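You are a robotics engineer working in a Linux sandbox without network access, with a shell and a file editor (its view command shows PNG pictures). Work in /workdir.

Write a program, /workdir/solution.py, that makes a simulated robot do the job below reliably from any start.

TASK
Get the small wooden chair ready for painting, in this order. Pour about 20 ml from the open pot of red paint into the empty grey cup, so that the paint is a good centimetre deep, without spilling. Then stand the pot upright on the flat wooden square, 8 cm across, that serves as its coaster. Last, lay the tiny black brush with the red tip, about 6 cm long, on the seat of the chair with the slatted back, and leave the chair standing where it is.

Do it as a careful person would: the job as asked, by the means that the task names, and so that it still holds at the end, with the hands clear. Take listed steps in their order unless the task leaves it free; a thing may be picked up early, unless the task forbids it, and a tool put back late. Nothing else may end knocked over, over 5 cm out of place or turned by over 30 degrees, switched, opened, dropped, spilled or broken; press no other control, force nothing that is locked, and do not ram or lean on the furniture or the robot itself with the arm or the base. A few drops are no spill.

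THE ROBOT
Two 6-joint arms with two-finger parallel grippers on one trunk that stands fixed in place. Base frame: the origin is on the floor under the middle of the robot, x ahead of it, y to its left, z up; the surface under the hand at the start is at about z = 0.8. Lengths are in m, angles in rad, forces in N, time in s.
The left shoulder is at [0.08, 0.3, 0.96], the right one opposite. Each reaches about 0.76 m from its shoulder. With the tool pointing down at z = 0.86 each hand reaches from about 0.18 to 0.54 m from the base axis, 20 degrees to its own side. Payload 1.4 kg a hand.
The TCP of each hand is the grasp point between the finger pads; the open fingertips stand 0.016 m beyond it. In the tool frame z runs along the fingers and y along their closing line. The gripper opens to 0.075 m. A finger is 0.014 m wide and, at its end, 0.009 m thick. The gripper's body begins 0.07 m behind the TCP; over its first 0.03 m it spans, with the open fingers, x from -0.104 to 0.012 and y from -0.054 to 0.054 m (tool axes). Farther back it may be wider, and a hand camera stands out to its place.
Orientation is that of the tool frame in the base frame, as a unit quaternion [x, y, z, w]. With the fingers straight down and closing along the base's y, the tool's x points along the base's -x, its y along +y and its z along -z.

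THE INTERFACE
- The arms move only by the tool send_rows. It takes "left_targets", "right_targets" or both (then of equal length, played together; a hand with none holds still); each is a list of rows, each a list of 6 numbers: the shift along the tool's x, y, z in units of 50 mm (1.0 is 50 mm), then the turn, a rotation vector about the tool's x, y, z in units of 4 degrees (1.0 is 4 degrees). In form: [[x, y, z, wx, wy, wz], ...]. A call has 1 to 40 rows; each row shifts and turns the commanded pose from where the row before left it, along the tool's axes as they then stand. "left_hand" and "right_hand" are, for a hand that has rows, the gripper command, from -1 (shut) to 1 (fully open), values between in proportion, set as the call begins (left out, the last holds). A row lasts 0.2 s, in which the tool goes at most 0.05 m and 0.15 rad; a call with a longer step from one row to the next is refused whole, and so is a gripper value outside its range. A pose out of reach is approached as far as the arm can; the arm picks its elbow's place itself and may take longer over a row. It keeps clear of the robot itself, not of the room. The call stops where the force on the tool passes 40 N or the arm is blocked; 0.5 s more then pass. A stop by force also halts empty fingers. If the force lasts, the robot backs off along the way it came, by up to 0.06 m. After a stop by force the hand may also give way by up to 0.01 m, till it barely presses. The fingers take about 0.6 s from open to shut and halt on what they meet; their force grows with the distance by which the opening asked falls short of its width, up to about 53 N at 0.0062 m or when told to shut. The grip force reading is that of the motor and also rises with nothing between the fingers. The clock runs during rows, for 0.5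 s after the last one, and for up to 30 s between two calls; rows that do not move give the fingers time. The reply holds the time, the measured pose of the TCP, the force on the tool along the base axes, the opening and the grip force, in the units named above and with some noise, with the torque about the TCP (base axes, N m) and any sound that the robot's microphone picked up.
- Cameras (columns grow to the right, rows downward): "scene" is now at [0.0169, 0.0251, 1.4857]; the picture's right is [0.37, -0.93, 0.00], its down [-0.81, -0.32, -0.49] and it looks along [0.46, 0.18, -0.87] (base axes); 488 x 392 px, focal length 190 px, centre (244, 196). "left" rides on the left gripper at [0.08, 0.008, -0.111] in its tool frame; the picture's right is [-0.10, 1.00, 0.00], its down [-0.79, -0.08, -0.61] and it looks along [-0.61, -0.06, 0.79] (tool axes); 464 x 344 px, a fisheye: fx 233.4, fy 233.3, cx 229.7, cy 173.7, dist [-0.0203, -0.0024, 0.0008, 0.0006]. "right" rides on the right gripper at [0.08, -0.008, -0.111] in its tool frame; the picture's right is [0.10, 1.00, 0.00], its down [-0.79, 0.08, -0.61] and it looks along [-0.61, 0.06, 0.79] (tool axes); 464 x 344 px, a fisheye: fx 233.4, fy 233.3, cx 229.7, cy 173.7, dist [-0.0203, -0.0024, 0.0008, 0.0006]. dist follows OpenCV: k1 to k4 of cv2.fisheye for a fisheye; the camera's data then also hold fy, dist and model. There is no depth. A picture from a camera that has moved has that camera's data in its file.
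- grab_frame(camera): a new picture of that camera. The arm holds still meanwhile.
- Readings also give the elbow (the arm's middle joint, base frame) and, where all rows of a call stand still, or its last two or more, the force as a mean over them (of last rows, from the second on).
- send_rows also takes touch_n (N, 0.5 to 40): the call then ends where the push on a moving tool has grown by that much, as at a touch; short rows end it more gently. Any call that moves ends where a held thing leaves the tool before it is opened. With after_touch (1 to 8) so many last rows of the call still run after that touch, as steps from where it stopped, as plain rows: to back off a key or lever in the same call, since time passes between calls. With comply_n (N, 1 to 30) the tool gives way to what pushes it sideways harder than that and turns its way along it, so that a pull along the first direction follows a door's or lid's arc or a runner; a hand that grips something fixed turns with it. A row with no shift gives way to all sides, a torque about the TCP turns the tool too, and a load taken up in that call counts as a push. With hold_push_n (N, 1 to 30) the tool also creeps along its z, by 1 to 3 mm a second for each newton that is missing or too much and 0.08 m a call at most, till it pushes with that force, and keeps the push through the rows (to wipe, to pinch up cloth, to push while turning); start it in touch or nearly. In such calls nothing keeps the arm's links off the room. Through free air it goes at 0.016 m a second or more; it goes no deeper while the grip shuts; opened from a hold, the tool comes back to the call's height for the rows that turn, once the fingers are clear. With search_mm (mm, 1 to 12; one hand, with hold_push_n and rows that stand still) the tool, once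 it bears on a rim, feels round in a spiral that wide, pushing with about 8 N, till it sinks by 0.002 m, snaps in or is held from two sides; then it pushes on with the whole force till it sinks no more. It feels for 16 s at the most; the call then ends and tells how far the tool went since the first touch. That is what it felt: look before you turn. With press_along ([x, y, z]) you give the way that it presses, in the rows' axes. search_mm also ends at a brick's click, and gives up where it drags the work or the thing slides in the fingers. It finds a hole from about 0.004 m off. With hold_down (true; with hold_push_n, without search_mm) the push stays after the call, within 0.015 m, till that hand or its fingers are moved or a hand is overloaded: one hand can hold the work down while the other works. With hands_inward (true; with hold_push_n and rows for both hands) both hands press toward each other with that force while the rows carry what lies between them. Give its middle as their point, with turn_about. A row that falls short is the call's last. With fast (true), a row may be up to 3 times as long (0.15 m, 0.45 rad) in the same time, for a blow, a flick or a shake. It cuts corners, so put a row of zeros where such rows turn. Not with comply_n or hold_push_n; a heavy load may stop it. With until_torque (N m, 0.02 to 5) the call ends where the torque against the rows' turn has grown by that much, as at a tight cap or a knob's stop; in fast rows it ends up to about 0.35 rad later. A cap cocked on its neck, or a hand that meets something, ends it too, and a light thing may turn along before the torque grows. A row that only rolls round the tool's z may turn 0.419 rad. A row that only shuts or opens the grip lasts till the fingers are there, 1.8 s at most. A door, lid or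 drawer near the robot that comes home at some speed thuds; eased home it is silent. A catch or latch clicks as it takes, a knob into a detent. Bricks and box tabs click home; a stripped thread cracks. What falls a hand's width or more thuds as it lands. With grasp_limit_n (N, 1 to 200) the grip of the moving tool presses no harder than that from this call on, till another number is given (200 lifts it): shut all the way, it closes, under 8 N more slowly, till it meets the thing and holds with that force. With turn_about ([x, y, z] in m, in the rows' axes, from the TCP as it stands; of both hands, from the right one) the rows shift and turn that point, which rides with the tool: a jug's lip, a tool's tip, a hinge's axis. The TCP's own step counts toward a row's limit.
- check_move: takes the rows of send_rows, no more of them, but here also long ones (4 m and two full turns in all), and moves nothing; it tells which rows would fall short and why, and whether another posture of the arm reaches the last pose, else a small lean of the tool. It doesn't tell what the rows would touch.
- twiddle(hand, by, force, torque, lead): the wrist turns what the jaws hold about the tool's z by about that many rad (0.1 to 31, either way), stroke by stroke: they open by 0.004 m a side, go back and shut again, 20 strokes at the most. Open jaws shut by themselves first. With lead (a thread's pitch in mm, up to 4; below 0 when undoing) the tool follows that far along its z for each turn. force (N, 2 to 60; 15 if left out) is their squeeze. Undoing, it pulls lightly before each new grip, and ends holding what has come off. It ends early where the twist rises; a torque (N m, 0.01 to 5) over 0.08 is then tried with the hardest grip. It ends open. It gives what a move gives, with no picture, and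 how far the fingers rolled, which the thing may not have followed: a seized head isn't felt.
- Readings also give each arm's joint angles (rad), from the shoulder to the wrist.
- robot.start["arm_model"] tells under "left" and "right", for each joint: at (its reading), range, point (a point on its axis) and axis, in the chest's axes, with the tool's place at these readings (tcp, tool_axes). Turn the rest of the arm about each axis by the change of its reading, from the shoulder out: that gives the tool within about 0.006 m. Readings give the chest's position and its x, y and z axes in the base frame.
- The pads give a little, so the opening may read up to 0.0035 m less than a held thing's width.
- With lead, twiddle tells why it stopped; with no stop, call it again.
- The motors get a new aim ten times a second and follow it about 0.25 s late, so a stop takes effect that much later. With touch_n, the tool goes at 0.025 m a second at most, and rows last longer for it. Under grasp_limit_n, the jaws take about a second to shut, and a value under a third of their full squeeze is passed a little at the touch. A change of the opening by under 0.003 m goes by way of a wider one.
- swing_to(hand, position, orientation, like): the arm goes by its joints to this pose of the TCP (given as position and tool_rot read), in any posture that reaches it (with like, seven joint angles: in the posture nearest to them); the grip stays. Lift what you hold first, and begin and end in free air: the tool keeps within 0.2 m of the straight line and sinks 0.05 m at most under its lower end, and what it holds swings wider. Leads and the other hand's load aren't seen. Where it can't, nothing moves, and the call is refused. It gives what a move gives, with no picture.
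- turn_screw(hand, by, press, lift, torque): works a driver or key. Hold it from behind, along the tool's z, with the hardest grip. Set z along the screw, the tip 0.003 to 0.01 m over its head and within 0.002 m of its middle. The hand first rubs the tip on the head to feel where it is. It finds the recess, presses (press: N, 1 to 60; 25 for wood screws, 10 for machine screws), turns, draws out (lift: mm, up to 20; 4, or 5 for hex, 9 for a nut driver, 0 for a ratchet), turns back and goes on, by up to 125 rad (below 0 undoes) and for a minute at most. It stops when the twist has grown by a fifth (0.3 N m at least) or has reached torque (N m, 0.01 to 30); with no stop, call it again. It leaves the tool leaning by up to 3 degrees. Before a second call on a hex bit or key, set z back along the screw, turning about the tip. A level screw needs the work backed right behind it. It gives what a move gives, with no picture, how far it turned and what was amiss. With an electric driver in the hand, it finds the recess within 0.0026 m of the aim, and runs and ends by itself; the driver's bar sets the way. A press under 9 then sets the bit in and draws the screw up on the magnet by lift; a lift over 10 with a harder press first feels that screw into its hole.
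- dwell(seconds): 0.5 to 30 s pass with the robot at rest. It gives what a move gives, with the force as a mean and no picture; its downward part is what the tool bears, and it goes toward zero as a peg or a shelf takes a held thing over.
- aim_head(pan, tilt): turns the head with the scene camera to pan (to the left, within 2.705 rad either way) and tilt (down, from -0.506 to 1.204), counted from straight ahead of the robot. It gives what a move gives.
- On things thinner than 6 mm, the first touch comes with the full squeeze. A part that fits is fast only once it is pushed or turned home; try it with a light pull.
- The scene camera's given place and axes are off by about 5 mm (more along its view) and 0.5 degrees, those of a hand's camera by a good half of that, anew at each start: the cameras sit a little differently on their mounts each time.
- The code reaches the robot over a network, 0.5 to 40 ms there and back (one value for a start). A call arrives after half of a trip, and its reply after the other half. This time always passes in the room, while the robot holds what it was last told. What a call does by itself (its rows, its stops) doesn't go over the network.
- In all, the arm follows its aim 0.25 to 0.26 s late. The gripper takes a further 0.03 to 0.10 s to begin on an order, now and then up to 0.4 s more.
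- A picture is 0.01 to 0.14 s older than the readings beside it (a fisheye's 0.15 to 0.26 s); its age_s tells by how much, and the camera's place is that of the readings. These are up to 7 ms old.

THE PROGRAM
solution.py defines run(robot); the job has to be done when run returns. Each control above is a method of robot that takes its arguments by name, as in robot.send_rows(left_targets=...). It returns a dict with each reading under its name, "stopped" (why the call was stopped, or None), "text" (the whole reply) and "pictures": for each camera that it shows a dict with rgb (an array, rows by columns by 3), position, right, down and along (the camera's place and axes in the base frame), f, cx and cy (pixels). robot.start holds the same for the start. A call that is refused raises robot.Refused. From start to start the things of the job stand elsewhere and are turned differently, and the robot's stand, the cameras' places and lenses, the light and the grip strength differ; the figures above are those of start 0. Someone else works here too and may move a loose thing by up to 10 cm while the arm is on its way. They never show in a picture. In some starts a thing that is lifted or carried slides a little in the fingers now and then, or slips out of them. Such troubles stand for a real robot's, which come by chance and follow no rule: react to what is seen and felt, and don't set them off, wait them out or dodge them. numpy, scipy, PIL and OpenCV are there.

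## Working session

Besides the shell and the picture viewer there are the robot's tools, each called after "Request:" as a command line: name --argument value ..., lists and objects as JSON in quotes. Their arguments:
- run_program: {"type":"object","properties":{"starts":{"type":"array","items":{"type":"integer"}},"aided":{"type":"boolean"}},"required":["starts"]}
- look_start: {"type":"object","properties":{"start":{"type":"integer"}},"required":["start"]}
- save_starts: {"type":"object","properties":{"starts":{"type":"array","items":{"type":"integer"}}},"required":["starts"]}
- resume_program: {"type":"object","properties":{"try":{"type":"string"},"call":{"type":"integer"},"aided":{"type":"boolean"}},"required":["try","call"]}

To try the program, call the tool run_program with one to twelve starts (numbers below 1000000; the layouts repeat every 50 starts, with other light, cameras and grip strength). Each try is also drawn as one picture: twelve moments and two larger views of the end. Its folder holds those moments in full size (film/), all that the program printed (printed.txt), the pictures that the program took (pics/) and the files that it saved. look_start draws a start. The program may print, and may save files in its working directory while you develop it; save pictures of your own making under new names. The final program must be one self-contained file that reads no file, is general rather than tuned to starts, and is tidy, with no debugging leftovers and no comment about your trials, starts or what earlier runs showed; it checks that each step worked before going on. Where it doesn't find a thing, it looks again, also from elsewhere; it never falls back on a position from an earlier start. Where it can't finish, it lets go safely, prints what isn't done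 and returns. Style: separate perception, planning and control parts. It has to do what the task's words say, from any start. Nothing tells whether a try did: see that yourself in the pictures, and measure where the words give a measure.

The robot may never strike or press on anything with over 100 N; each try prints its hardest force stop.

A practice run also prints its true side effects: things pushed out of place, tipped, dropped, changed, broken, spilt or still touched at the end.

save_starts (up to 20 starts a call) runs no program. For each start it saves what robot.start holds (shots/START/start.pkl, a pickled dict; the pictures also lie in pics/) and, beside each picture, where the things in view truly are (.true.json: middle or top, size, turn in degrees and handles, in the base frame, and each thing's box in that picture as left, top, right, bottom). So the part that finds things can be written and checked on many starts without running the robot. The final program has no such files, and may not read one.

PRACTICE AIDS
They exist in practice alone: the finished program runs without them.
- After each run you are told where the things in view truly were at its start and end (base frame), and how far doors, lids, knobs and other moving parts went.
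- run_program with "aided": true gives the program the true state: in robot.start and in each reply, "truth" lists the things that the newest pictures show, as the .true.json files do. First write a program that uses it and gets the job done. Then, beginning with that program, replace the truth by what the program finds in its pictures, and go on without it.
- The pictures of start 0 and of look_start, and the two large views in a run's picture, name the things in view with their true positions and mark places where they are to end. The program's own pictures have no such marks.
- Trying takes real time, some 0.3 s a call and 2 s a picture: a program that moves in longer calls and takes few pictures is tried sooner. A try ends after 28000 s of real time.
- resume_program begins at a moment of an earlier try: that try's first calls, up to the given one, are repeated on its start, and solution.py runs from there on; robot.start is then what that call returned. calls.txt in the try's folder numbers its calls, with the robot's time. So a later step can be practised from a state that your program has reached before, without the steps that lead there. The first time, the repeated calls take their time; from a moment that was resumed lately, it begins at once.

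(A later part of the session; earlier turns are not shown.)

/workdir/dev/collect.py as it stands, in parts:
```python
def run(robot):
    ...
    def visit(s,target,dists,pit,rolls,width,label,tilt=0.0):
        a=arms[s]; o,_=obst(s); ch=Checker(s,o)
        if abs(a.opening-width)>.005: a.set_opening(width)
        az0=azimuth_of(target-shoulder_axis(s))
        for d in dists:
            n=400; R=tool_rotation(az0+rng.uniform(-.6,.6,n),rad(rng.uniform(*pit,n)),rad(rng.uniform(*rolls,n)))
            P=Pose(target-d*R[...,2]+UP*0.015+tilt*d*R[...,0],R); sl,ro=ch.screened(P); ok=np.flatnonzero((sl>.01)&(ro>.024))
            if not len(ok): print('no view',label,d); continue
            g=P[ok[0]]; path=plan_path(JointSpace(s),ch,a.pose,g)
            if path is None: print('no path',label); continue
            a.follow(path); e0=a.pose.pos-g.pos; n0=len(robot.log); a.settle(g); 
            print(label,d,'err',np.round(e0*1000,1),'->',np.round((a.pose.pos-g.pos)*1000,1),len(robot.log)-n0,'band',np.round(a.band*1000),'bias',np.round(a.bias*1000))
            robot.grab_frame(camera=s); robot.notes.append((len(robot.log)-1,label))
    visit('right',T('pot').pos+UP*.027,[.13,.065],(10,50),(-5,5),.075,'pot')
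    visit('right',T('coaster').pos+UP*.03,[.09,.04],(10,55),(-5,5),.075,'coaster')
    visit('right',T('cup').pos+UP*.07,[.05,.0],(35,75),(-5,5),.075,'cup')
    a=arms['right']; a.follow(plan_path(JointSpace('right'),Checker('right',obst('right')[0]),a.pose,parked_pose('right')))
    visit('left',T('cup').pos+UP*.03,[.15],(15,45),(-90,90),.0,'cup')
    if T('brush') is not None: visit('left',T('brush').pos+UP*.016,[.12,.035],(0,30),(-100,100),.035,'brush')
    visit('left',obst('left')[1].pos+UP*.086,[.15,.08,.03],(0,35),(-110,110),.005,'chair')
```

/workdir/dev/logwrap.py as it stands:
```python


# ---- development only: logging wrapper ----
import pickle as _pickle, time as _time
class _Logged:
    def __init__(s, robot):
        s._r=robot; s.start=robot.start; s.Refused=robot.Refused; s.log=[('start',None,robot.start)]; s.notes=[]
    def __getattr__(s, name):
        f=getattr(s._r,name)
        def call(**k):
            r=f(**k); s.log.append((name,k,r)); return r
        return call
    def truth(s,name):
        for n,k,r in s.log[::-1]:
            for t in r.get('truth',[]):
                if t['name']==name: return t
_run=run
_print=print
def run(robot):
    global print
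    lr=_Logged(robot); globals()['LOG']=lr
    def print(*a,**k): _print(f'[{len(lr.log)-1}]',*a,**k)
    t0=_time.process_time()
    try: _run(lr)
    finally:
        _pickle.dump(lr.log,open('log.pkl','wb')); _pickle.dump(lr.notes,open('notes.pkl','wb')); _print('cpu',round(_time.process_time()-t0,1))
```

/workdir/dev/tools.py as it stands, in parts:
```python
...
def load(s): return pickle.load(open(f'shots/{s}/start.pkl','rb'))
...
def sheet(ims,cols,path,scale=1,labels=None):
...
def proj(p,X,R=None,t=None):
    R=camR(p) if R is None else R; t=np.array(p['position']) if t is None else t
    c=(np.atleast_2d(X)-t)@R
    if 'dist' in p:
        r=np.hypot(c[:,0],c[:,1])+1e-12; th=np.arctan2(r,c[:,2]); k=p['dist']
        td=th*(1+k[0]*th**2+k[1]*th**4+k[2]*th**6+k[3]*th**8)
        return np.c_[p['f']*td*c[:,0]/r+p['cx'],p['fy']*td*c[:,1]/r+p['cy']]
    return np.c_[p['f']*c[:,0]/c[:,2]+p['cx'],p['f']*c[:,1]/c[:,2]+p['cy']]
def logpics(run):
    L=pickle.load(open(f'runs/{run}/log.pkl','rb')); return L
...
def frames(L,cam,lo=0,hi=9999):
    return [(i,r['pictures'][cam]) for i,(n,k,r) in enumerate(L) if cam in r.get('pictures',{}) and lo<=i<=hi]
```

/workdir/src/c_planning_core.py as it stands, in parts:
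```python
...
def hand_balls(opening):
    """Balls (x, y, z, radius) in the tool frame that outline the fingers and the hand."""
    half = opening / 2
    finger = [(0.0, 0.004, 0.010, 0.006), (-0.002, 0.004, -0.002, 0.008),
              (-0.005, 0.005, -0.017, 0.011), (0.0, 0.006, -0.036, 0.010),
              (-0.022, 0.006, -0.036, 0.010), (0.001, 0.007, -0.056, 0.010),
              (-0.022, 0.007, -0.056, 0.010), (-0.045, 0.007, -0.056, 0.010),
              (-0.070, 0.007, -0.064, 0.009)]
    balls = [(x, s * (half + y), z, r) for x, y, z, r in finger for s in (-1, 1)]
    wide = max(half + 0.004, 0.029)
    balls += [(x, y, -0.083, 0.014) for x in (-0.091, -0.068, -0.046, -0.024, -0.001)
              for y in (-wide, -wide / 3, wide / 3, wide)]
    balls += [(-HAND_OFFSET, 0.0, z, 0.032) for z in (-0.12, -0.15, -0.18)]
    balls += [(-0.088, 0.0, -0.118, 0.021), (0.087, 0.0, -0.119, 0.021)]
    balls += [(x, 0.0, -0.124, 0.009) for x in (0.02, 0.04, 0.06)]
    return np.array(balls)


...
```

View /workdir/pics/a.png

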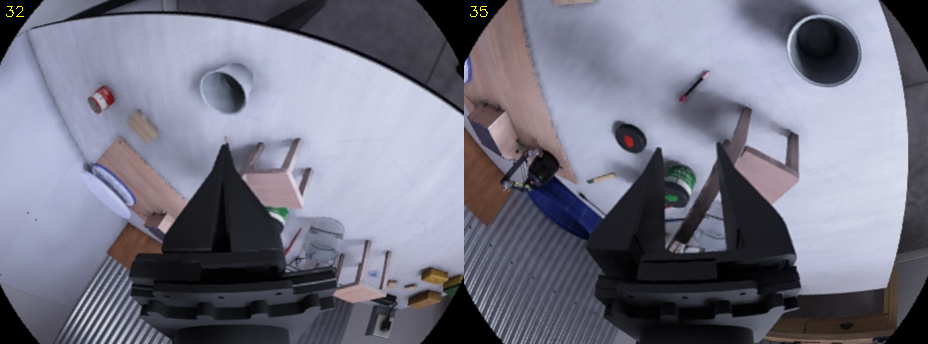

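```bash
cd /workdir; python -c "
from tools import *
L=logpics('006_start1')
for i in range(30,37):
    n,k,r=L[i]
    print(i,n,r.get('left_position'),r.get('left_tool_rot'),r.get('left_gripper_width'),r.get('left_contact_force'),[t['name'] for t in r.get('truth',[])][:5])
print(L[36][2]['text'])
"
```

```text
30 send_rows [0.4235, 0.1529, 0.9702] [-0.099, 0.958, -0.239, 0.127] 0.0001 [-2.1, 0.9, -0.6] ['pot of red paint', 'paint mixing cup', 'seat blank', 'stubby brush', 'small wooden chair']
31 send_rows [0.4228, 0.1537, 0.9732] [-0.101, 0.958, -0.238, 0.125] 0.0001 [0.5, 0.0, -2.5] ['pot of red paint', 'paint mixing cup', 'seat blank', 'stubby brush', 'small wooden chair']
32 grab_frame None None None None ['pot of red paint', 'paint mixing cup', 'seat blank', 'stubby brush', 'small wooden chair']
33 send_rows [0.4227, 0.1533, 0.975] [-0.098, 0.957, -0.243, 0.126] 0.0349 [2.9, -0.6, 0.6] ['pot of red paint', 'paint mixing cup', 'seat blank', 'stubby brush', 'small wooden chair']
34 send_rows [0.5623, 0.0848, 0.9421] [-0.499, 0.843, -0.12, 0.162] 0.0349 [-11.8, 6.2, -4.1] ['pot of red paint', 'paint mixing cup', 'seat blank', 'stubby brush', 'small wooden chair']
35 grab_frame None None None None ['pot of red paint', 'paint mixing cup', 'seat blank', 'stubby brush', 'small wooden chair']
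36 send_rows [0.5609, 0.0862, 0.9448] [-0.5, 0.843, -0.115, 0.162] 0.0076 [-3.2, 0.9, -0.4] ['pot of red paint', 'paint mixing cup', 'seat blank', 'stubby brush', 'small wooden chair']
time_s: 52.3
left_position: [0.5609, 0.0862, 0.9448]
left_tool_rot: [-0.5, 0.843, -0.115, 0.162]
left_contact_force: [-3.2, 0.9, -0.4]
left_mean force: [-4.63, 2.08, -0.02]
left_wrist_torque: [0.11, 0.08, 0.04]
left_gripper_width: 0.0076
left_grasp_force: 10.5
left_joint angles: [0.356, 0.792, 0.0, 0.906, 1.056, 1.676, 1.405]
left_elbow: [0.2533, 0.2272, 1.1445]
right_position: [0.2739, -0.3435, 1.0079]
right_tool_rot: [0.095, 0.969, -0.025, 0.228]
right_contact_force: [-0.1, 0.2, 0.4]
right_mean force: [1.04, -0.07, 0.44]
right_wrist_torque: [-0.03, 0.01, 0.04]
right_gripper_width: 0.0751
right_grasp_force: 0.0
right_joint angles: [-0.197, -0.463, 0.0, 2.089, 1.051, 1.574, -0.002]
right_elbow: [-0.035, -0.2832, 1.1972]
left joints allow a turn about the tool's z of: [0.698, -0.524]
chest position: [0.0, 0.0, 0.9601]
chest axes: [[1.0, 0.0, 0.0], [0.0, 1.0, 0.0], [0.0, 0.0, 1.0]]
head pan, tilt: [0.15, 0.93]
stopped in row 1 (left hand): the held thing left the tool; the commanded pose is now the measured one
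```

```bash
cd /workdir; python - <<'E'
import re
s=open('src/c_planning_core.py').read()
s=s.replace("""    wide = max(half + 0.004, 0.029)
""","""    balls += [(x, 0.0, z, 0.010) for x, z in ((-0.022, -0.038), (-0.045, -0.056), (-0.01, -0.056))]
    wide = max(half + 0.004, 0.029)
""")
open('src/c_planning_core.py','w').write(s)
s=open('dev/collect.py').read()
s=s.replace("(15,45),(-90,90),.0,'cup')","(15,45),(-90,90),.035,'cup')").replace("(-110,110),.005,'chair')","(-110,110),.035,'chair')").replace("(ro>.024)","(ro>.03)")
s=s.replace("print(label,d,'err'","0 and print(label,d,'err'")
open('dev/collect.py','w').write(s)
E
cat src/a_geometry.py src/c_planning_core.py src/d_control.py dev/collect.py dev/logwrap.py > solution.py
```

```text
(no output)
```

Request:
run_program --starts '[1,2,3,4,5,6,7,8,9,10]' --aided true

```text
start 1: the program ran to its end; ended at 53 s after 34 calls; force stops 0; side effects: none; picture: runs/007_start1/film.png
truly, at the start (base frame, m): pot of red paint middle [0.571, -0.218, 0.823], turned -3.0 degrees; paint mixing cup middle [0.466, 0.088, 0.823], turned -106.0 degrees; seat blank middle [0.636, -0.124, 0.804], turned 45.0 degrees; stubby brush middle [0.61, 0.081, 0.802], turned 15.0 degrees; small wooden chair middle [0.579, 0.17, 0.885], turned 34.0 degrees; rinsing glass middle [0.715, 0.305, 0.846], turned 180.0 degrees; lid of the green paint middle [0.72, 0.195, 0.845], turned 180.0 degrees; pot of green paint middle [0.72, 0.195, 0.823], turned 180.0 degrees; model table middle [0.76, 0.425, 0.85], turned 172.0 degrees; lid of the red paint middle [0.75, 0.1, 0.806], turned -180.0 degrees; lid of the blue paint middle [0.8, 0.195, 0.845], turned 180.0 degrees; pot of blue paint middle [0.8,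 0.195, 0.823], turned 180.0 degrees
truly, at the end (base frame, m): pot of red paint middle [0.571, -0.218, 0.823], turned -3.0 degrees; paint mixing cup middle [0.466, 0.088, 0.823], turned -106.0 degrees; seat blank middle [0.636, -0.124, 0.804], turned 45.0 degrees; small wooden chair middle [0.579, 0.17, 0.885], turned 34.0 degrees; lid of the green paint middle [0.72, 0.195, 0.845], turned 180.0 degrees; pot of green paint middle [0.72, 0.195, 0.823], turned 180.0 degrees; rinsing glass middle [0.715, 0.305, 0.846], turned 180.0 degrees; lid of the red paint middle [0.75, 0.1, 0.806], turned -180.0 degrees; lid of the blue paint middle [0.8, 0.195, 0.845], turned 180.0 degrees; pot of blue paint middle [0.8, 0.195, 0.823], turned 180.0 degrees; model table middle [0.76, 0.425, 0.85], turned 172.0 degrees; red art brush middle [0.875, 0.265, 0.805], turned 3.0 degrees; blue art brush middle [0.88, 0.305, 0.805], turned -3.0 degrees; stirring stick middle [0.93, 0.145, 0.802], turned -4.0 degrees; model stool middle [0.93, 0.39, 0.837], turned -168.0 degrees
truly, parts that move: teach arm fore link turns from 0 (shut) to 100 (open) degrees: 0 at the start, 0 to 0 on the way, 0 at the end; teach arm hand turns from 0 (shut) to 110 (open) degrees: 0 at the start, 0 to 0 on the way, 0 at the end; teach arm upper link turns from 0 (shut) to 60 (open) degrees: -0 at the start, -0 to -0 on the way, -0 at the end
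[19] no view cup 0.0
[24] no view brush 0.12
[24] no view brush 0.035
cpu 0.9

start 2: the program ran to its end; ended at 68 s after 43 calls; force stops 0; side effects: none; picture: runs/007_start2/film.png
truly, at the start (base frame, m): pot of red paint middle [0.403, -0.118, 0.823], turned 170.0 degrees; paint mixing cup middle [0.439, 0.0, 0.823], turned 91.0 degrees; seat blank middle [0.664, -0.064, 0.804], turned -99.0 degrees; stubby brush middle [0.401, 0.135, 0.802], turned -106.0 degrees; small wooden chair middle [0.523, 0.38, 0.885], turned 31.0 degrees; rinsing glass middle [0.665, 0.355, 0.846], turned 180.0 degrees; lid of the green paint middle [0.67, 0.245, 0.845], turned 180.0 degrees; pot of green paint middle [0.67, 0.245, 0.823], turned 180.0 degrees; lid of the red paint middle [0.7, 0.15, 0.806], turned -180.0 degrees; model table middle [0.71, 0.475, 0.85], turned 172.0 degrees; lid of the blue paint middle [0.75, 0.245, 0.845], turned 180.0 degrees; pot of blue paint middle [0.75, 0.245, 0.823], turned 180.0 degrees; red art brush middle [0.825, 0.315, 0.805], turned 3.0 degrees
truly, at the end (base frame, m): pot of red paint middle [0.403, -0.118, 0.823], turned 170.0 degrees; paint mixing cup middle [0.439, 0.0, 0.823], turned 91.0 degrees; seat blank middle [0.664, -0.064, 0.804], turned -99.0 degrees; stubby brush middle [0.401, 0.135, 0.802], turned -106.0 degrees; small wooden chair middle [0.523, 0.38, 0.885], turned 31.0 degrees; rinsing glass middle [0.665, 0.355, 0.846], turned 180.0 degrees; model table middle [0.71, 0.475, 0.85], turned 172.0 degrees; lid of the green paint middle [0.67, 0.245, 0.845], turned 180.0 degrees; pot of green paint middle [0.67, 0.245, 0.823], turned 180.0 degrees; lid of the blue paint middle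 [0.75, 0.245, 0.845], turned 180.0 degrees; pot of blue paint middle [0.75, 0.245, 0.823], turned 180.0 degrees; lid of the red paint middle [0.7, 0.15, 0.806], turned -180.0 degrees; blue art brush middle [0.83, 0.355, 0.805], turned -3.0 degrees; red art brush middle [0.825, 0.315, 0.805], turned 3.0 degrees; beeswax block middle [0.675, 0.69, 0.811], turned -85.0 degrees; model stool middle [0.88, 0.44, 0.837], turned -168.0 degrees
truly, parts that move: teach arm fore link turns from 0 (shut) to 100 (open) degrees: 0 at the start, 0 to 0 on the way, 0 at the end; teach arm upper link turns from 0 (shut) to 60 (open) degrees: -0 at the start, -0 to -0 on the way, -0 at the end; teach arm swivel turns from 0 (shut) to -45 (open) degrees: -0 at the start, -0 to -0 on the way, -0 at the end; teach arm hand turns from 0 (shut) to 110 (open) degrees: 0 at the start, 0 to 0 on the way, 0 at the end
[23] no view cup 0.0
[43] no view chair 0.03
cpu 1.1

start 3: the program ran to its end; ended at 64 s after 41 calls; force stops 0; side effects: none; picture: runs/007_start3/film.png
truly, at the start (base frame, m): pot of red paint middle [0.633, 0.085, 0.823], turned 52.0 degrees; paint mixing cup middle [0.45, 0.106, 0.823], turned 30.0 degrees; seat blank middle [0.597, -0.171, 0.804], turned -36.0 degrees; stubby brush middle [0.436, 0.247, 0.802], turned -180.0 degrees; small wooden chair middle [0.611, 0.241, 0.885], turned -160.0 degrees; lid of the green paint middle [0.72, 0.295, 0.845], turned 180.0 degrees; pot of green paint middle [0.72, 0.295, 0.823], turned 180.0 degrees; rinsing glass middle [0.715, 0.405, 0.846], turned 180.0 degrees; lid of the red paint middle [0.75, 0.2, 0.806], turned -180.0 degrees; lid of the blue paint middle [0.8, 0.295, 0.845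], turned 180.0 degrees; pot of blue paint middle [0.8, 0.295, 0.823], turned 180.0 degrees; model table middle [0.76, 0.525, 0.85], turned 172.0 degrees
truly, at the end (base frame, m): pot of red paint middle [0.633, 0.085, 0.823], turned 52.0 degrees; paint mixing cup middle [0.45, 0.106, 0.823], turned 30.0 degrees; seat blank middle [0.597, -0.171, 0.804], turned -36.0 degrees; stubby brush middle [0.436, 0.247, 0.802], turned -180.0 degrees; small wooden chair middle [0.611, 0.241, 0.885], turned -160.0 degrees; lid of the green paint middle [0.72, 0.295, 0.845], turned 180.0 degrees; pot of green paint middle [0.72, 0.295, 0.823], turned 180.0 degrees; lid of the red paint middle [0.75, 0.2, 0.806], turned -180.0 degrees; rinsing glass middle [0.715, 0.405, 0.846], turned 180.0 degrees; lid of the blue paint middle [0.8, 0.295, 0.845], turned 180.0 degrees; pot of blue paint middle [0.8, 0.295, 0.823], turned 180.0 degrees; model table middle [0.76, 0.525, 0.85], turned 172.0 degrees; red art brush middle [0.875, 0.365, 0.805], turned 3.0 degrees; stirring stick middle [0.93, 0.245, 0.802], turned -4.0 degrees; blue art brush middle [0.88, 0.405, 0.805], turned -3.0 degrees
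truly, parts that move: teach arm hand turns from 0 (shut) to 110 (open) degrees: 0 at the start, 0 to 0 on the way, 0 at the end; teach arm fore link turns from 0 (shut) to 100 (open) degrees: 0 at the start, 0 to 0 on the way, 0 at the end; teach arm upper link turns from 0 (shut) to 60 (open) degrees: -0 at the start, -0 to -0 on the way, -0 at the end
[21] no view cup 0.0
[41] no view chair 0.03
cpu 1.0

start 4: the program ran to its end; ended at 56 s after 35 calls; force stops 0; side effects: none; picture: runs/007_start4/film.png
truly, at the start (base frame, m): pot of red paint middle [0.533, -0.147, 0.823], turned -164.0 degrees; paint mixing cup middle [0.443, 0.012, 0.823], turned 1.0 degrees; seat blank middle [0.687, -0.023, 0.804], turned -39.0 degrees; stubby brush middle [0.475, 0.167, 0.802], turned -126.0 degrees; small wooden chair middle [0.565, 0.254, 0.885], turned -73.0 degrees; rinsing glass middle [0.665, 0.355, 0.846], turned 180.0 degrees; lid of the green paint middle [0.67, 0.245, 0.845], turned 180.0 degrees; pot of green paint middle [0.67, 0.245, 0.823], turned 180.0 degrees; lid of the red paint middle [0.7, 0.15, 0.806], turned -180.0 degrees; model table middle [0.71, 0.475, 0.85], turned 172.0 degrees; lid of the blue paint middle [0.75, 0.245, 0.845], turned 180.0 degrees; pot of blue paint middle [0.75, 0.245, 0.823], turned 180.0 degrees
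truly, at the end (base frame, m): pot of red paint middle [0.533, -0.147, 0.823], turned -164.0 degrees; paint mixing cup middle [0.443, 0.012, 0.823], turned 1.0 degrees; seat blank middle [0.687, -0.023, 0.804], turned -39.0 degrees; stubby brush middle [0.475, 0.167, 0.802], turned -126.0 degrees; small wooden chair middle [0.565, 0.254, 0.885], turned -73.0 degrees; lid of the green paint middle [0.67, 0.245, 0.845], turned 180.0 degrees; pot of green paint middle [0.67, 0.245, 0.823], turned 180.0 degrees; rinsing glass middle [0.665, 0.355, 0.846], turned 180.0 degrees; lid of the blue paint middle [0.75, 0.245, 0.845], turned 180.0 degrees; lid of the red paint middle [0.7, 0.15, 0.806], turned -180.0 degrees; pot of blue paint middle [0.75, 0.245, 0.823], turned 180.0 degrees; model table middle [0.71, 0.475, 0.85], turned 172.0 degrees; red art brush middle [0.825, 0.315, 0.805], turned 3.0 degrees; blue art brush middle [0.83, 0.355, 0.805], turned -3.0 degrees; stirring stick middle [0.88, 0.195, 0.802], turned -4.0 degrees
truly, parts that move: teach arm fore link turns from 0 (shut) to 100 (open) degrees: 0 at the start, 0 to 0 on the way, 0 at the end; teach arm hand turns from 0 (shut) to 110 (open) degrees: 0 at the start, 0 to 0 on the way, 0 at the end; teach arm upper link turns from 0 (shut) to 60 (open) degrees: -0 at the start, -0 to -0 on the way, -0 at the end; teach arm swivel turns from 0 (shut) to -45 (open) degrees: -0 at the start, -0 to -0 on the way, -0 at the end
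[20] no view cup 0.0
[35] no view chair 0.08
[35] no view chair 0.03
cpu 1.6

start 5: the program ran to its end; ended at 71 s after 52 calls; force stops 0; side effects: none; picture: runs/007_start5/film.png
truly, at the start (base frame, m): pot of red paint middle [0.546, -0.139, 0.823], turned -136.0 degrees; paint mixing cup middle [0.454, 0.065, 0.823], turned 1.0 degrees; seat blank middle [0.676, -0.161, 0.804], turned 63.0 degrees; stubby brush middle [0.36, -0.06, 0.802], turned -105.0 degrees; small wooden chair middle [0.406, 0.192, 0.885], turned 107.0 degrees; rinsing glass middle [0.665, 0.255, 0.846], turned 180.0 degrees; lid of the green paint middle [0.67, 0.145, 0.845], turned 180.0 degrees; pot of green paint middle [0.67, 0.145, 0.823], turned 180.0 degrees; model table middle [0.71, 0.375, 0.85], turned 172.0 degrees
truly, at the end (base frame, m): pot of red paint middle [0.546, -0.139, 0.823], turned -136.0 degrees; paint mixing cup middle [0.454, 0.065, 0.823], turned 1.0 degrees; seat blank middle [0.676, -0.161, 0.804], turned 63.0 degrees; stubby brush middle [0.36, -0.06, 0.802], turned -105.0 degrees; small wooden chair middle [0.406, 0.192, 0.885], turned 107.0 degrees; lid of the green paint middle [0.67, 0.145, 0.845], turned 180.0 degrees; rinsing glass middle [0.665, 0.255, 0.846], turned 180.0 degrees; pot of green paint middle [0.67, 0.145, 0.823], turned 180.0 degrees; lid of the red paint middle [0.7, 0.05, 0.806], turned -180.0 degrees; lid of the blue paint middle [0.75, 0.145, 0.845], turned 180.0 degrees; model table middle [0.71, 0.375, 0.85], turned 172.0 degrees; pot of blue paint middle [0.75, 0.145, 0.823], turned 180.0 degrees
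truly, parts that move: teach arm fore link turns from 0 (shut) to 100 (open) degrees: 0 at the start, 0 to 0 on the way, 0 at the end; teach arm hand turns from 0 (shut) to 110 (open) degrees: 0 at the start, 0 to 0 on the way, 0 at the end; teach arm upper link turns from 0 (shut) to 60 (open) degrees: -0 at the start, -0 to -0 on the way, -0 at the end; teach arm swivel turns from 0 (shut) to -45 (open) degrees: -0 at the start, -0 to -0 on the way, -0 at the end
[29] no view cup 0.0
cpu 1.6

start 6: the program ran to its end; ended at 66 s after 45 calls; force stops 0; side effects: none; picture: runs/007_start6/film.png
truly, at the start (base frame, m): pot of red paint middle [0.435, 0.036, 0.823], turned -107.0 degrees; paint mixing cup middle [0.565, 0.128, 0.823], turned -64.0 degrees; seat blank middle [0.604, -0.043, 0.804], turned 67.0 degrees; stubby brush middle [0.358, 0.095, 0.802], turned -134.0 degrees; small wooden chair middle [0.438, 0.276, 0.885], turned 160.0 degrees; rinsing glass middle [0.665, 0.355, 0.846], turned 180.0 degrees; lid of the green paint middle [0.67, 0.245, 0.845], turned 180.0 degrees; pot of green paint middle [0.67, 0.245, 0.823], turned 180.0 degrees; lid of the red paint middle [0.7, 0.15, 0.806], turned -180.0 degrees; model table middle [0.71, 0.475, 0.85], turned 172.0 degrees; lid of the blue paint middle [0.75, 0.245, 0.845], turned 180.0 degrees
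truly, at the end (base frame, m): pot of red paint middle [0.435, 0.036, 0.823], turned -107.0 degrees; paint mixing cup middle [0.565, 0.128, 0.823], turned -64.0 degrees; seat blank middle [0.604, -0.043, 0.804], turned 67.0 degrees; stubby brush middle [0.358, 0.095, 0.802], turned -134.0 degrees; small wooden chair middle [0.438, 0.276, 0.885], turned 160.0 degrees; lid of the green paint middle [0.67, 0.245, 0.845], turned 180.0 degrees; rinsing glass middle [0.665, 0.355, 0.846], turned 180.0 degrees; pot of green paint middle [0.67, 0.245, 0.823], turned 180.0 degrees; lid of the red paint middle [0.7, 0.15, 0.806], turned -180.0 degrees; lid of the blue paint middle [0.75, 0.245, 0.845], turned 180.0 degrees; model table middle [0.71, 0.475, 0.85], turned 172.0 degrees; pot of blue paint middle [0.75, 0.245, 0.823], turned 180.0 degrees
truly, parts that move: teach arm fore link turns from 0 (shut) to 100 (open) degrees: 0 at the start, 0 to 0 on the way, 0 at the end; teach arm hand turns from 0 (shut) to 110 (open) degrees: 0 at the start, 0 to 0 on the way, 0 at the end; teach arm upper link turns from 0 (shut) to 60 (open) degrees: -0 at the start, -0 to -0 on the way, -0 at the end; teach arm swivel turns from 0 (shut) to -45 (open) degrees: -0 at the start, -0 to -0 on the way, -0 at the end
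[25] no view cup 0.0
[45] no view chair 0.03
cpu 1.6

start 7: the program ran to its end; ended at 80 s after 51 calls; force stops 0; side effects: none; picture: runs/007_start7/film.png
truly, at the start (base frame, m): pot of red paint middle [0.601, -0.025, 0.823], turned -24.0 degrees; paint mixing cup middle [0.592, 0.065, 0.823], turned -178.0 degrees; seat blank middle [0.593, -0.138, 0.804], turned -169.0 degrees; stubby brush middle [0.505, 0.098, 0.802], turned -160.0 degrees; small wooden chair middle [0.531, 0.431, 0.885], turned -28.0 degrees; lid of the green paint middle [0.72, 0.295, 0.845], turned 180.0 degrees; pot of green paint middle [0.72, 0.295, 0.823], turned 180.0 degrees; rinsing glass middle [0.715, 0.405, 0.846], turned 180.0 degrees; lid of the red paint middle [0.75, 0.2, 0.806], turned -180.0 degrees; lid of the blue paint middle [0.8, 0.295, 0.845], turned 180.0 degrees; pot of blue paint middle [0.8, 0.295, 0.823], turned 180.0 degrees; model table middle [0.76, 0.525, 0.85], turned 172.0 degrees
truly, at the end (base frame, m): pot of red paint middle [0.601, -0.025, 0.823], turned -24.0 degrees; paint mixing cup middle [0.592, 0.065, 0.823], turned -178.0 degrees; seat blank middle [0.593, -0.138, 0.804], turned -169.0 degrees; stubby brush middle [0.505, 0.098, 0.802], turned -160.0 degrees; small wooden chair middle [0.531, 0.431, 0.885], turned -28.0 degrees; rinsing glass middle [0.715, 0.405, 0.846], turned 180.0 degrees; model table middle [0.76, 0.525, 0.85], turned 172.0 degrees; lid of the green paint middle [0.72, 0.295, 0.845], turned 180.0 degrees; pot of green paint middle [0.72, 0.295, 0.823], turned 180.0 degrees; lid of the blue paint middle [0.8, 0.295, 0.845], turned 180.0 degrees; pot of blue paint middle [0.8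, 0.295, 0.823], turned 180.0 degrees; lid of the red paint middle [0.75, 0.2, 0.806], turned -180.0 degrees; beeswax block middle [0.725, 0.74, 0.811], turned -85.0 degrees; blue art brush middle [0.88, 0.405, 0.805], turned -3.0 degrees; red art brush middle [0.875, 0.365, 0.805], turned 3.0 degrees; model stool middle [0.93, 0.49, 0.837], turned -168.0 degrees
[26] no view cup 0.0
[51] no view chair 0.03
cpu 1.4

start 8: the program ran to its end; ended at 66 s after 46 calls; force stops 0; side effects: none; picture: runs/007_start8/film.png
truly, at the start (base frame, m): pot of red paint middle [0.418, -0.129, 0.823], turned 80.0 degrees; paint mixing cup middle [0.46, 0.05, 0.823], turned -53.0 degrees; seat blank middle [0.67, -0.078, 0.804], turned -92.0 degrees; stubby brush middle [0.4, 0.229, 0.802], turned -18.0 degrees; small wooden chair middle [0.475, 0.388, 0.885], turned 44.0 degrees; rinsing glass middle [0.665, 0.355, 0.846], turned 180.0 degrees; lid of the green paint middle [0.67, 0.245, 0.845], turned 180.0 degrees; pot of green paint middle [0.67, 0.245, 0.823], turned 180.0 degrees; lid of the red paint middle [0.7, 0.15, 0.806], turned -180.0 degrees; model table middle [0.71, 0.475, 0.85], turned 172.0 degrees; lid of the blue paint middle [0.75, 0.245, 0.845], turned 180.0 degrees; pot of blue paint middle [0.75, 0.245, 0.823], turned 180.0 degrees
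truly, at the end (base frame, m): pot of red paint middle [0.418, -0.129, 0.823], turned 80.0 degrees; paint mixing cup middle [0.46, 0.05, 0.823], turned -53.0 degrees; seat blank middle [0.67, -0.078, 0.804], turned -92.0 degrees; stubby brush middle [0.4, 0.229, 0.802], turned -18.0 degrees; small wooden chair middle [0.475, 0.388, 0.885], turned 44.0 degrees; rinsing glass middle [0.665, 0.355, 0.846], turned 180.0 degrees; model table middle [0.71, 0.475, 0.85], turned 172.0 degrees; lid of the green paint middle [0.67, 0.245, 0.845], turned 180.0 degrees; pot of green paint middle [0.67, 0.245, 0.823], turned 180.0 degrees; lid of the blue paint middle [0.75, 0.245, 0.845], turned 180.0 degrees; pot of blue paint middle [0.75, 0.245, 0.823], turned 180.0 degrees; lid of the red paint middle [0.7, 0.15, 0.806], turned -180.0 degrees; beeswax block middle [0.675, 0.69, 0.811], turned -85.0 degrees; blue art brush middle [0.83, 0.355, 0.805], turned -3.0 degrees; red art brush middle [0.825, 0.315, 0.805], turned 3.0 degrees; model stool middle [0.88, 0.44, 0.837], turned -168.0 degrees
truly, parts that move: teach arm fore link turns from 0 (shut) to 100 (open) degrees: 0 at the start, 0 to 0 on the way, 0 at the end; teach arm hand turns from 0 (shut) to 110 (open) degrees: 0 at the start, 0 to 0 on the way, 0 at the end; teach arm upper link turns from 0 (shut) to 60 (open) degrees: -0 at the start, -0 to -0 on the way, -0 at the end; teach arm swivel turns from 0 (shut) to -45 (open) degrees: -0 at the start, -0 to -0 on the way, -0 at the end
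[22] no view cup 0.0
cpu 1.5

start 9: the program ran to its end; ended at 59 s after 37 calls; force stops 0; side effects: none; picture: runs/007_start9/film.png
truly, at the start (base frame, m): pot of red paint middle [0.495, -0.195, 0.823], turned 8.0 degrees; paint mixing cup middle [0.394, 0.037, 0.823], turned 65.0 degrees; seat blank middle [0.636, -0.061, 0.804], turned 171.0 degrees; stubby brush middle [0.577, 0.118, 0.802], turned -135.0 degrees; small wooden chair middle [0.426, 0.195, 0.885], turned -118.0 degrees; rinsing glass middle [0.665, 0.305, 0.846], turned 180.0 degrees; lid of the green paint middle [0.67, 0.195, 0.845], turned 180.0 degrees; pot of green paint middle [0.67, 0.195, 0.823], turned 180.0 degrees; model table middle [0.71, 0.425, 0.85], turned 172.0 degrees; lid of the blue paint middle [0.75, 0.195, 0.845], turned 180.0 degrees; pot of blue paint middle [0.75, 0.195, 0.823], turned 180.0 degrees; lid of the red paint middle [0.7, 0.1, 0.806], turned -180.0 degrees; red art brush middle [0.825, 0.265, 0.805], turned 3.0 degrees; blue art brush middle [0.83, 0.305, 0.805], turned -3.0 degrees; beeswax block middle [0.675, 0.64, 0.811], turned -85.0 degrees; model stool middle [0.88, 0.39, 0.837], turned -168.0 degrees
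truly, at the end (base frame, m): pot of red paint middle [0.495, -0.195, 0.823], turned 8.0 degrees; paint mixing cup middle [0.394, 0.037, 0.823], turned 65.0 degrees; seat blank middle [0.636, -0.061, 0.804], turned 171.0 degrees; stubby brush middle [0.577, 0.118, 0.802], turned -135.0 degrees; small wooden chair middle [0.426, 0.195, 0.885], turned -118.0 degrees; lid of the green paint middle [0.67, 0.195, 0.845], turned 180.0 degrees; rinsing glass middle [0.665, 0.305, 0.846], turned 180.0 degrees; pot of green paint middle [0.67, 0.195, 0.823], turned 180.0 degrees; lid of the red paint middle [0.7, 0.1, 0.806], turned -180.0 degrees; lid of the blue paint middle [0.75, 0.195, 0.845], turned 180.0 degrees; model table middle [0.71, 0.425, 0.85], turned 172.0 degrees; pot of blue paint middle [0.75, 0.195, 0.823], turned 180.0 degrees
truly, parts that move: teach arm fore link turns from 0 (shut) to 100 (open) degrees: 0 at the start, 0 to 0 on the way, 0 at the end; teach arm hand turns from 0 (shut) to 110 (open) degrees: 0 at the start, 0 to 0 on the way, 0 at the end; teach arm upper link turns from 0 (shut) to 60 (open) degrees: -0 at the start, -0 to -0 on the way, -0 at the end; teach arm swivel turns from 0 (shut) to -45 (open) degrees: -0 at the start, -0 to -0 on the way, -0 at the end
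[21] no view cup 0.0
[37] no view chair 0.08
[37] no view chair 0.03
cpu 1.9

start 10: the program ran to its end; ended at 66 s after 41 calls; force stops 0; side effects: none; picture: runs/007_start10/film.png
truly, at the start (base frame, m): pot of red paint middle [0.453, -0.169, 0.823], turned 44.0 degrees; paint mixing cup middle [0.601, 0.014, 0.823], turned 120.0 degrees; seat blank middle [0.575, -0.281, 0.804], turned -126.0 degrees; stubby brush middle [0.482, 0.133, 0.802], turned -117.0 degrees; small wooden chair middle [0.43, 0.326, 0.885], turned -32.0 degrees; rinsing glass middle [0.665, 0.305, 0.846], turned 180.0 degrees; lid of the green paint middle [0.67, 0.195, 0.845], turned 180.0 degrees; pot of green paint middle [0.67, 0.195, 0.823], turned 180.0 degrees; model table middle [0.71, 0.425, 0.85], turned 172.0 degrees; lid of the blue paint middle [0.75, 0.195, 0.845], turned 180.0 degrees; pot of blue paint middle [0.75, 0.195, 0.823], turned 180.0 degrees; lid of the red paint middle [0.7, 0.1, 0.806], turned -180.0 degrees; red art brush middle [0.825, 0.265, 0.805], turned 3.0 degrees; blue art brush middle [0.83, 0.305, 0.805], turned -3.0 degrees; beeswax block middle [0.675, 0.64, 0.811], turned -85.0 degrees; model stool middle [0.88, 0.39, 0.837], turned -168.0 degrees
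truly, at the end (base frame, m): pot of red paint middle [0.453, -0.169, 0.823], turned 44.0 degrees; paint mixing cup middle [0.601, 0.014, 0.823], turned 120.0 degrees; seat blank middle [0.575, -0.281, 0.804], turned -126.0 degrees; stubby brush middle [0.482, 0.133, 0.802], turned -117.0 degrees; small wooden chair middle [0.43, 0.326, 0.885], turned -32.0 degrees; rinsing glass middle [0.665, 0.305, 0.846], turned 180.0 degrees; lid of the green paint middle [0.67, 0.195, 0.845], turned 180.0 degrees; model table middle [0.71, 0.425, 0.85], turned 172.0 degrees; pot of green paint middle [0.67, 0.195, 0.823], turned 180.0 degrees; lid of the blue paint middle [0.75, 0.195, 0.845], turned 180.0 degrees; pot of blue paint middle [0.75, 0.195, 0.823], turned 180.0 degrees; lid of the red paint middle [0.7, 0.1, 0.806], turned -180.0 degrees; beeswax block middle [0.675, 0.64, 0.811], turned -85.0 degrees
truly, parts that move: teach arm hand turns from 0 (shut) to 110 (open) degrees: 0 at the start, 0 to 0 on the way, 0 at the end; teach arm fore link turns from 0 (shut) to 100 (open) degrees: 0 at the start, 0 to 0 on the way, 0 at the end; teach arm upper link turns from 0 (shut) to 60 (open) degrees: -0 at the start, -0 to -0 on the way, -0 at the end
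[22] no view cup 0.0
[41] no view chair 0.03
cpu 1.7
```

```bash
cd /workdir; cat > dev/data.py <<'E'
from tools import *
import os
RUNS={0:'006_start0',**{s:f'007_start{s}' for s in range(1,11)}}
def build():
    D={}
    for s,r in RUNS.items():
        L=logpics(r); N=pickle.load(open(f'runs/{r}/notes.pkl','rb'))
        T={}
        for n,k,x in L:
            for t in x.get('truth',[]): T.setdefault(t['name'],t)
        views=[]
        for i,lab in N:
            cam=L[i][1]['camera']; views.append((lab,cam,L[i][2]['pictures'][cam],{k:v for k,v in L[i-1][2].items() if k not in('pictures','truth')}))
        D[s]=dict(truth=T,scene=frames(L,'scene',1)[0][1],views=views,start=L[0][2])
    pickle.dump(D,open('dev/data.pkl','wb'))
if not os.path.exists('dev/data.pkl'): build()
D=pickle.load(open('dev/data.pkl','rb'))
E
python -c "
from dev.data import *
ims=[]
for s in range(6):
    p=D[s]['scene']; c=proj(p,[0.55,0.08,0.8])[0]
    ims.append(cv2.resize(p['rgb'][int(c[1])-60:int(c[1])+60,int(c[0])-100:int(c[0])+100],None,fx=3.5,fy=3.5,interpolation=cv2.INTER_CUBIC))
sheet(ims,2,'pics/a.png',labels=range(6))
"
```

```text
(no output)
```

View /workdir/pics/a.png

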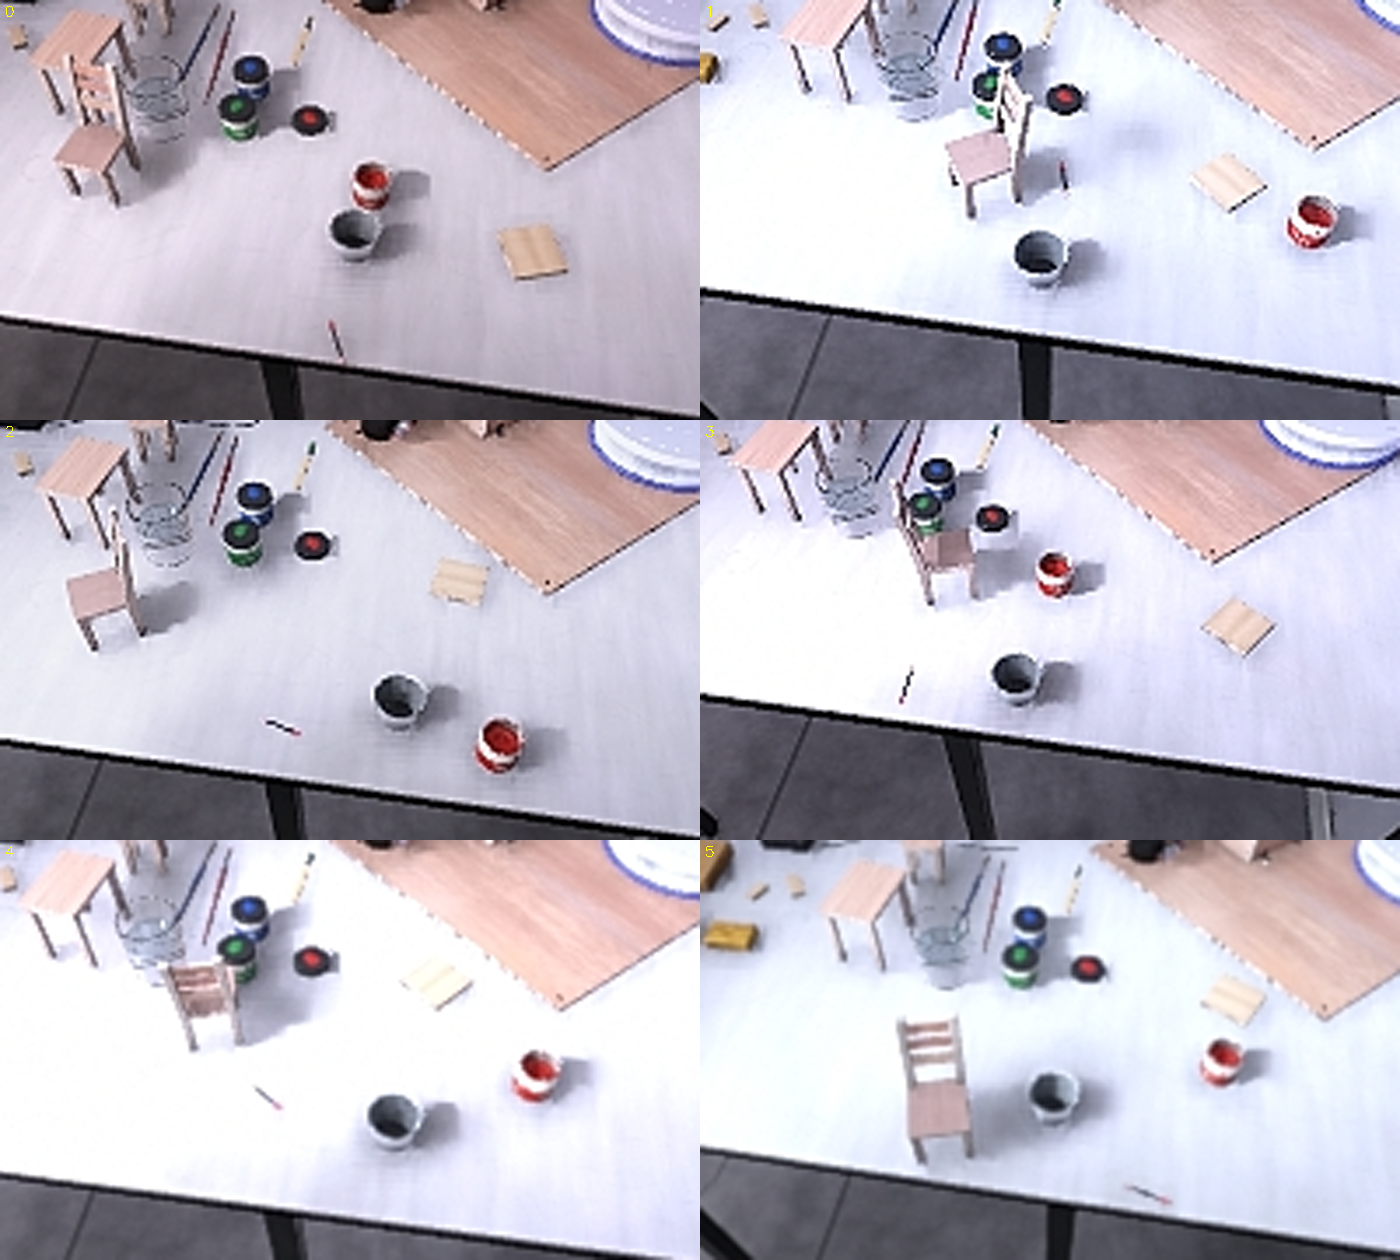

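```bash
cd /workdir; python -c "
from dev.data import *
for lab in ['pot','cup','coaster','brush','chair']:
    ims=[];lb=[]
    for s in D:
        for l,cam,p,r in D[s]['views']:
            if l==lab: ims.append(p['rgb'][:260,70:400]); lb.append(f'{s}{cam[0]}')
    print(lab,len(ims))
    sheet(ims[:20],5,f'pics/{lab}.png',labels=lb)
"
```

```text
pot 22
cup 23
coaster 22
brush 20
chair 24
```

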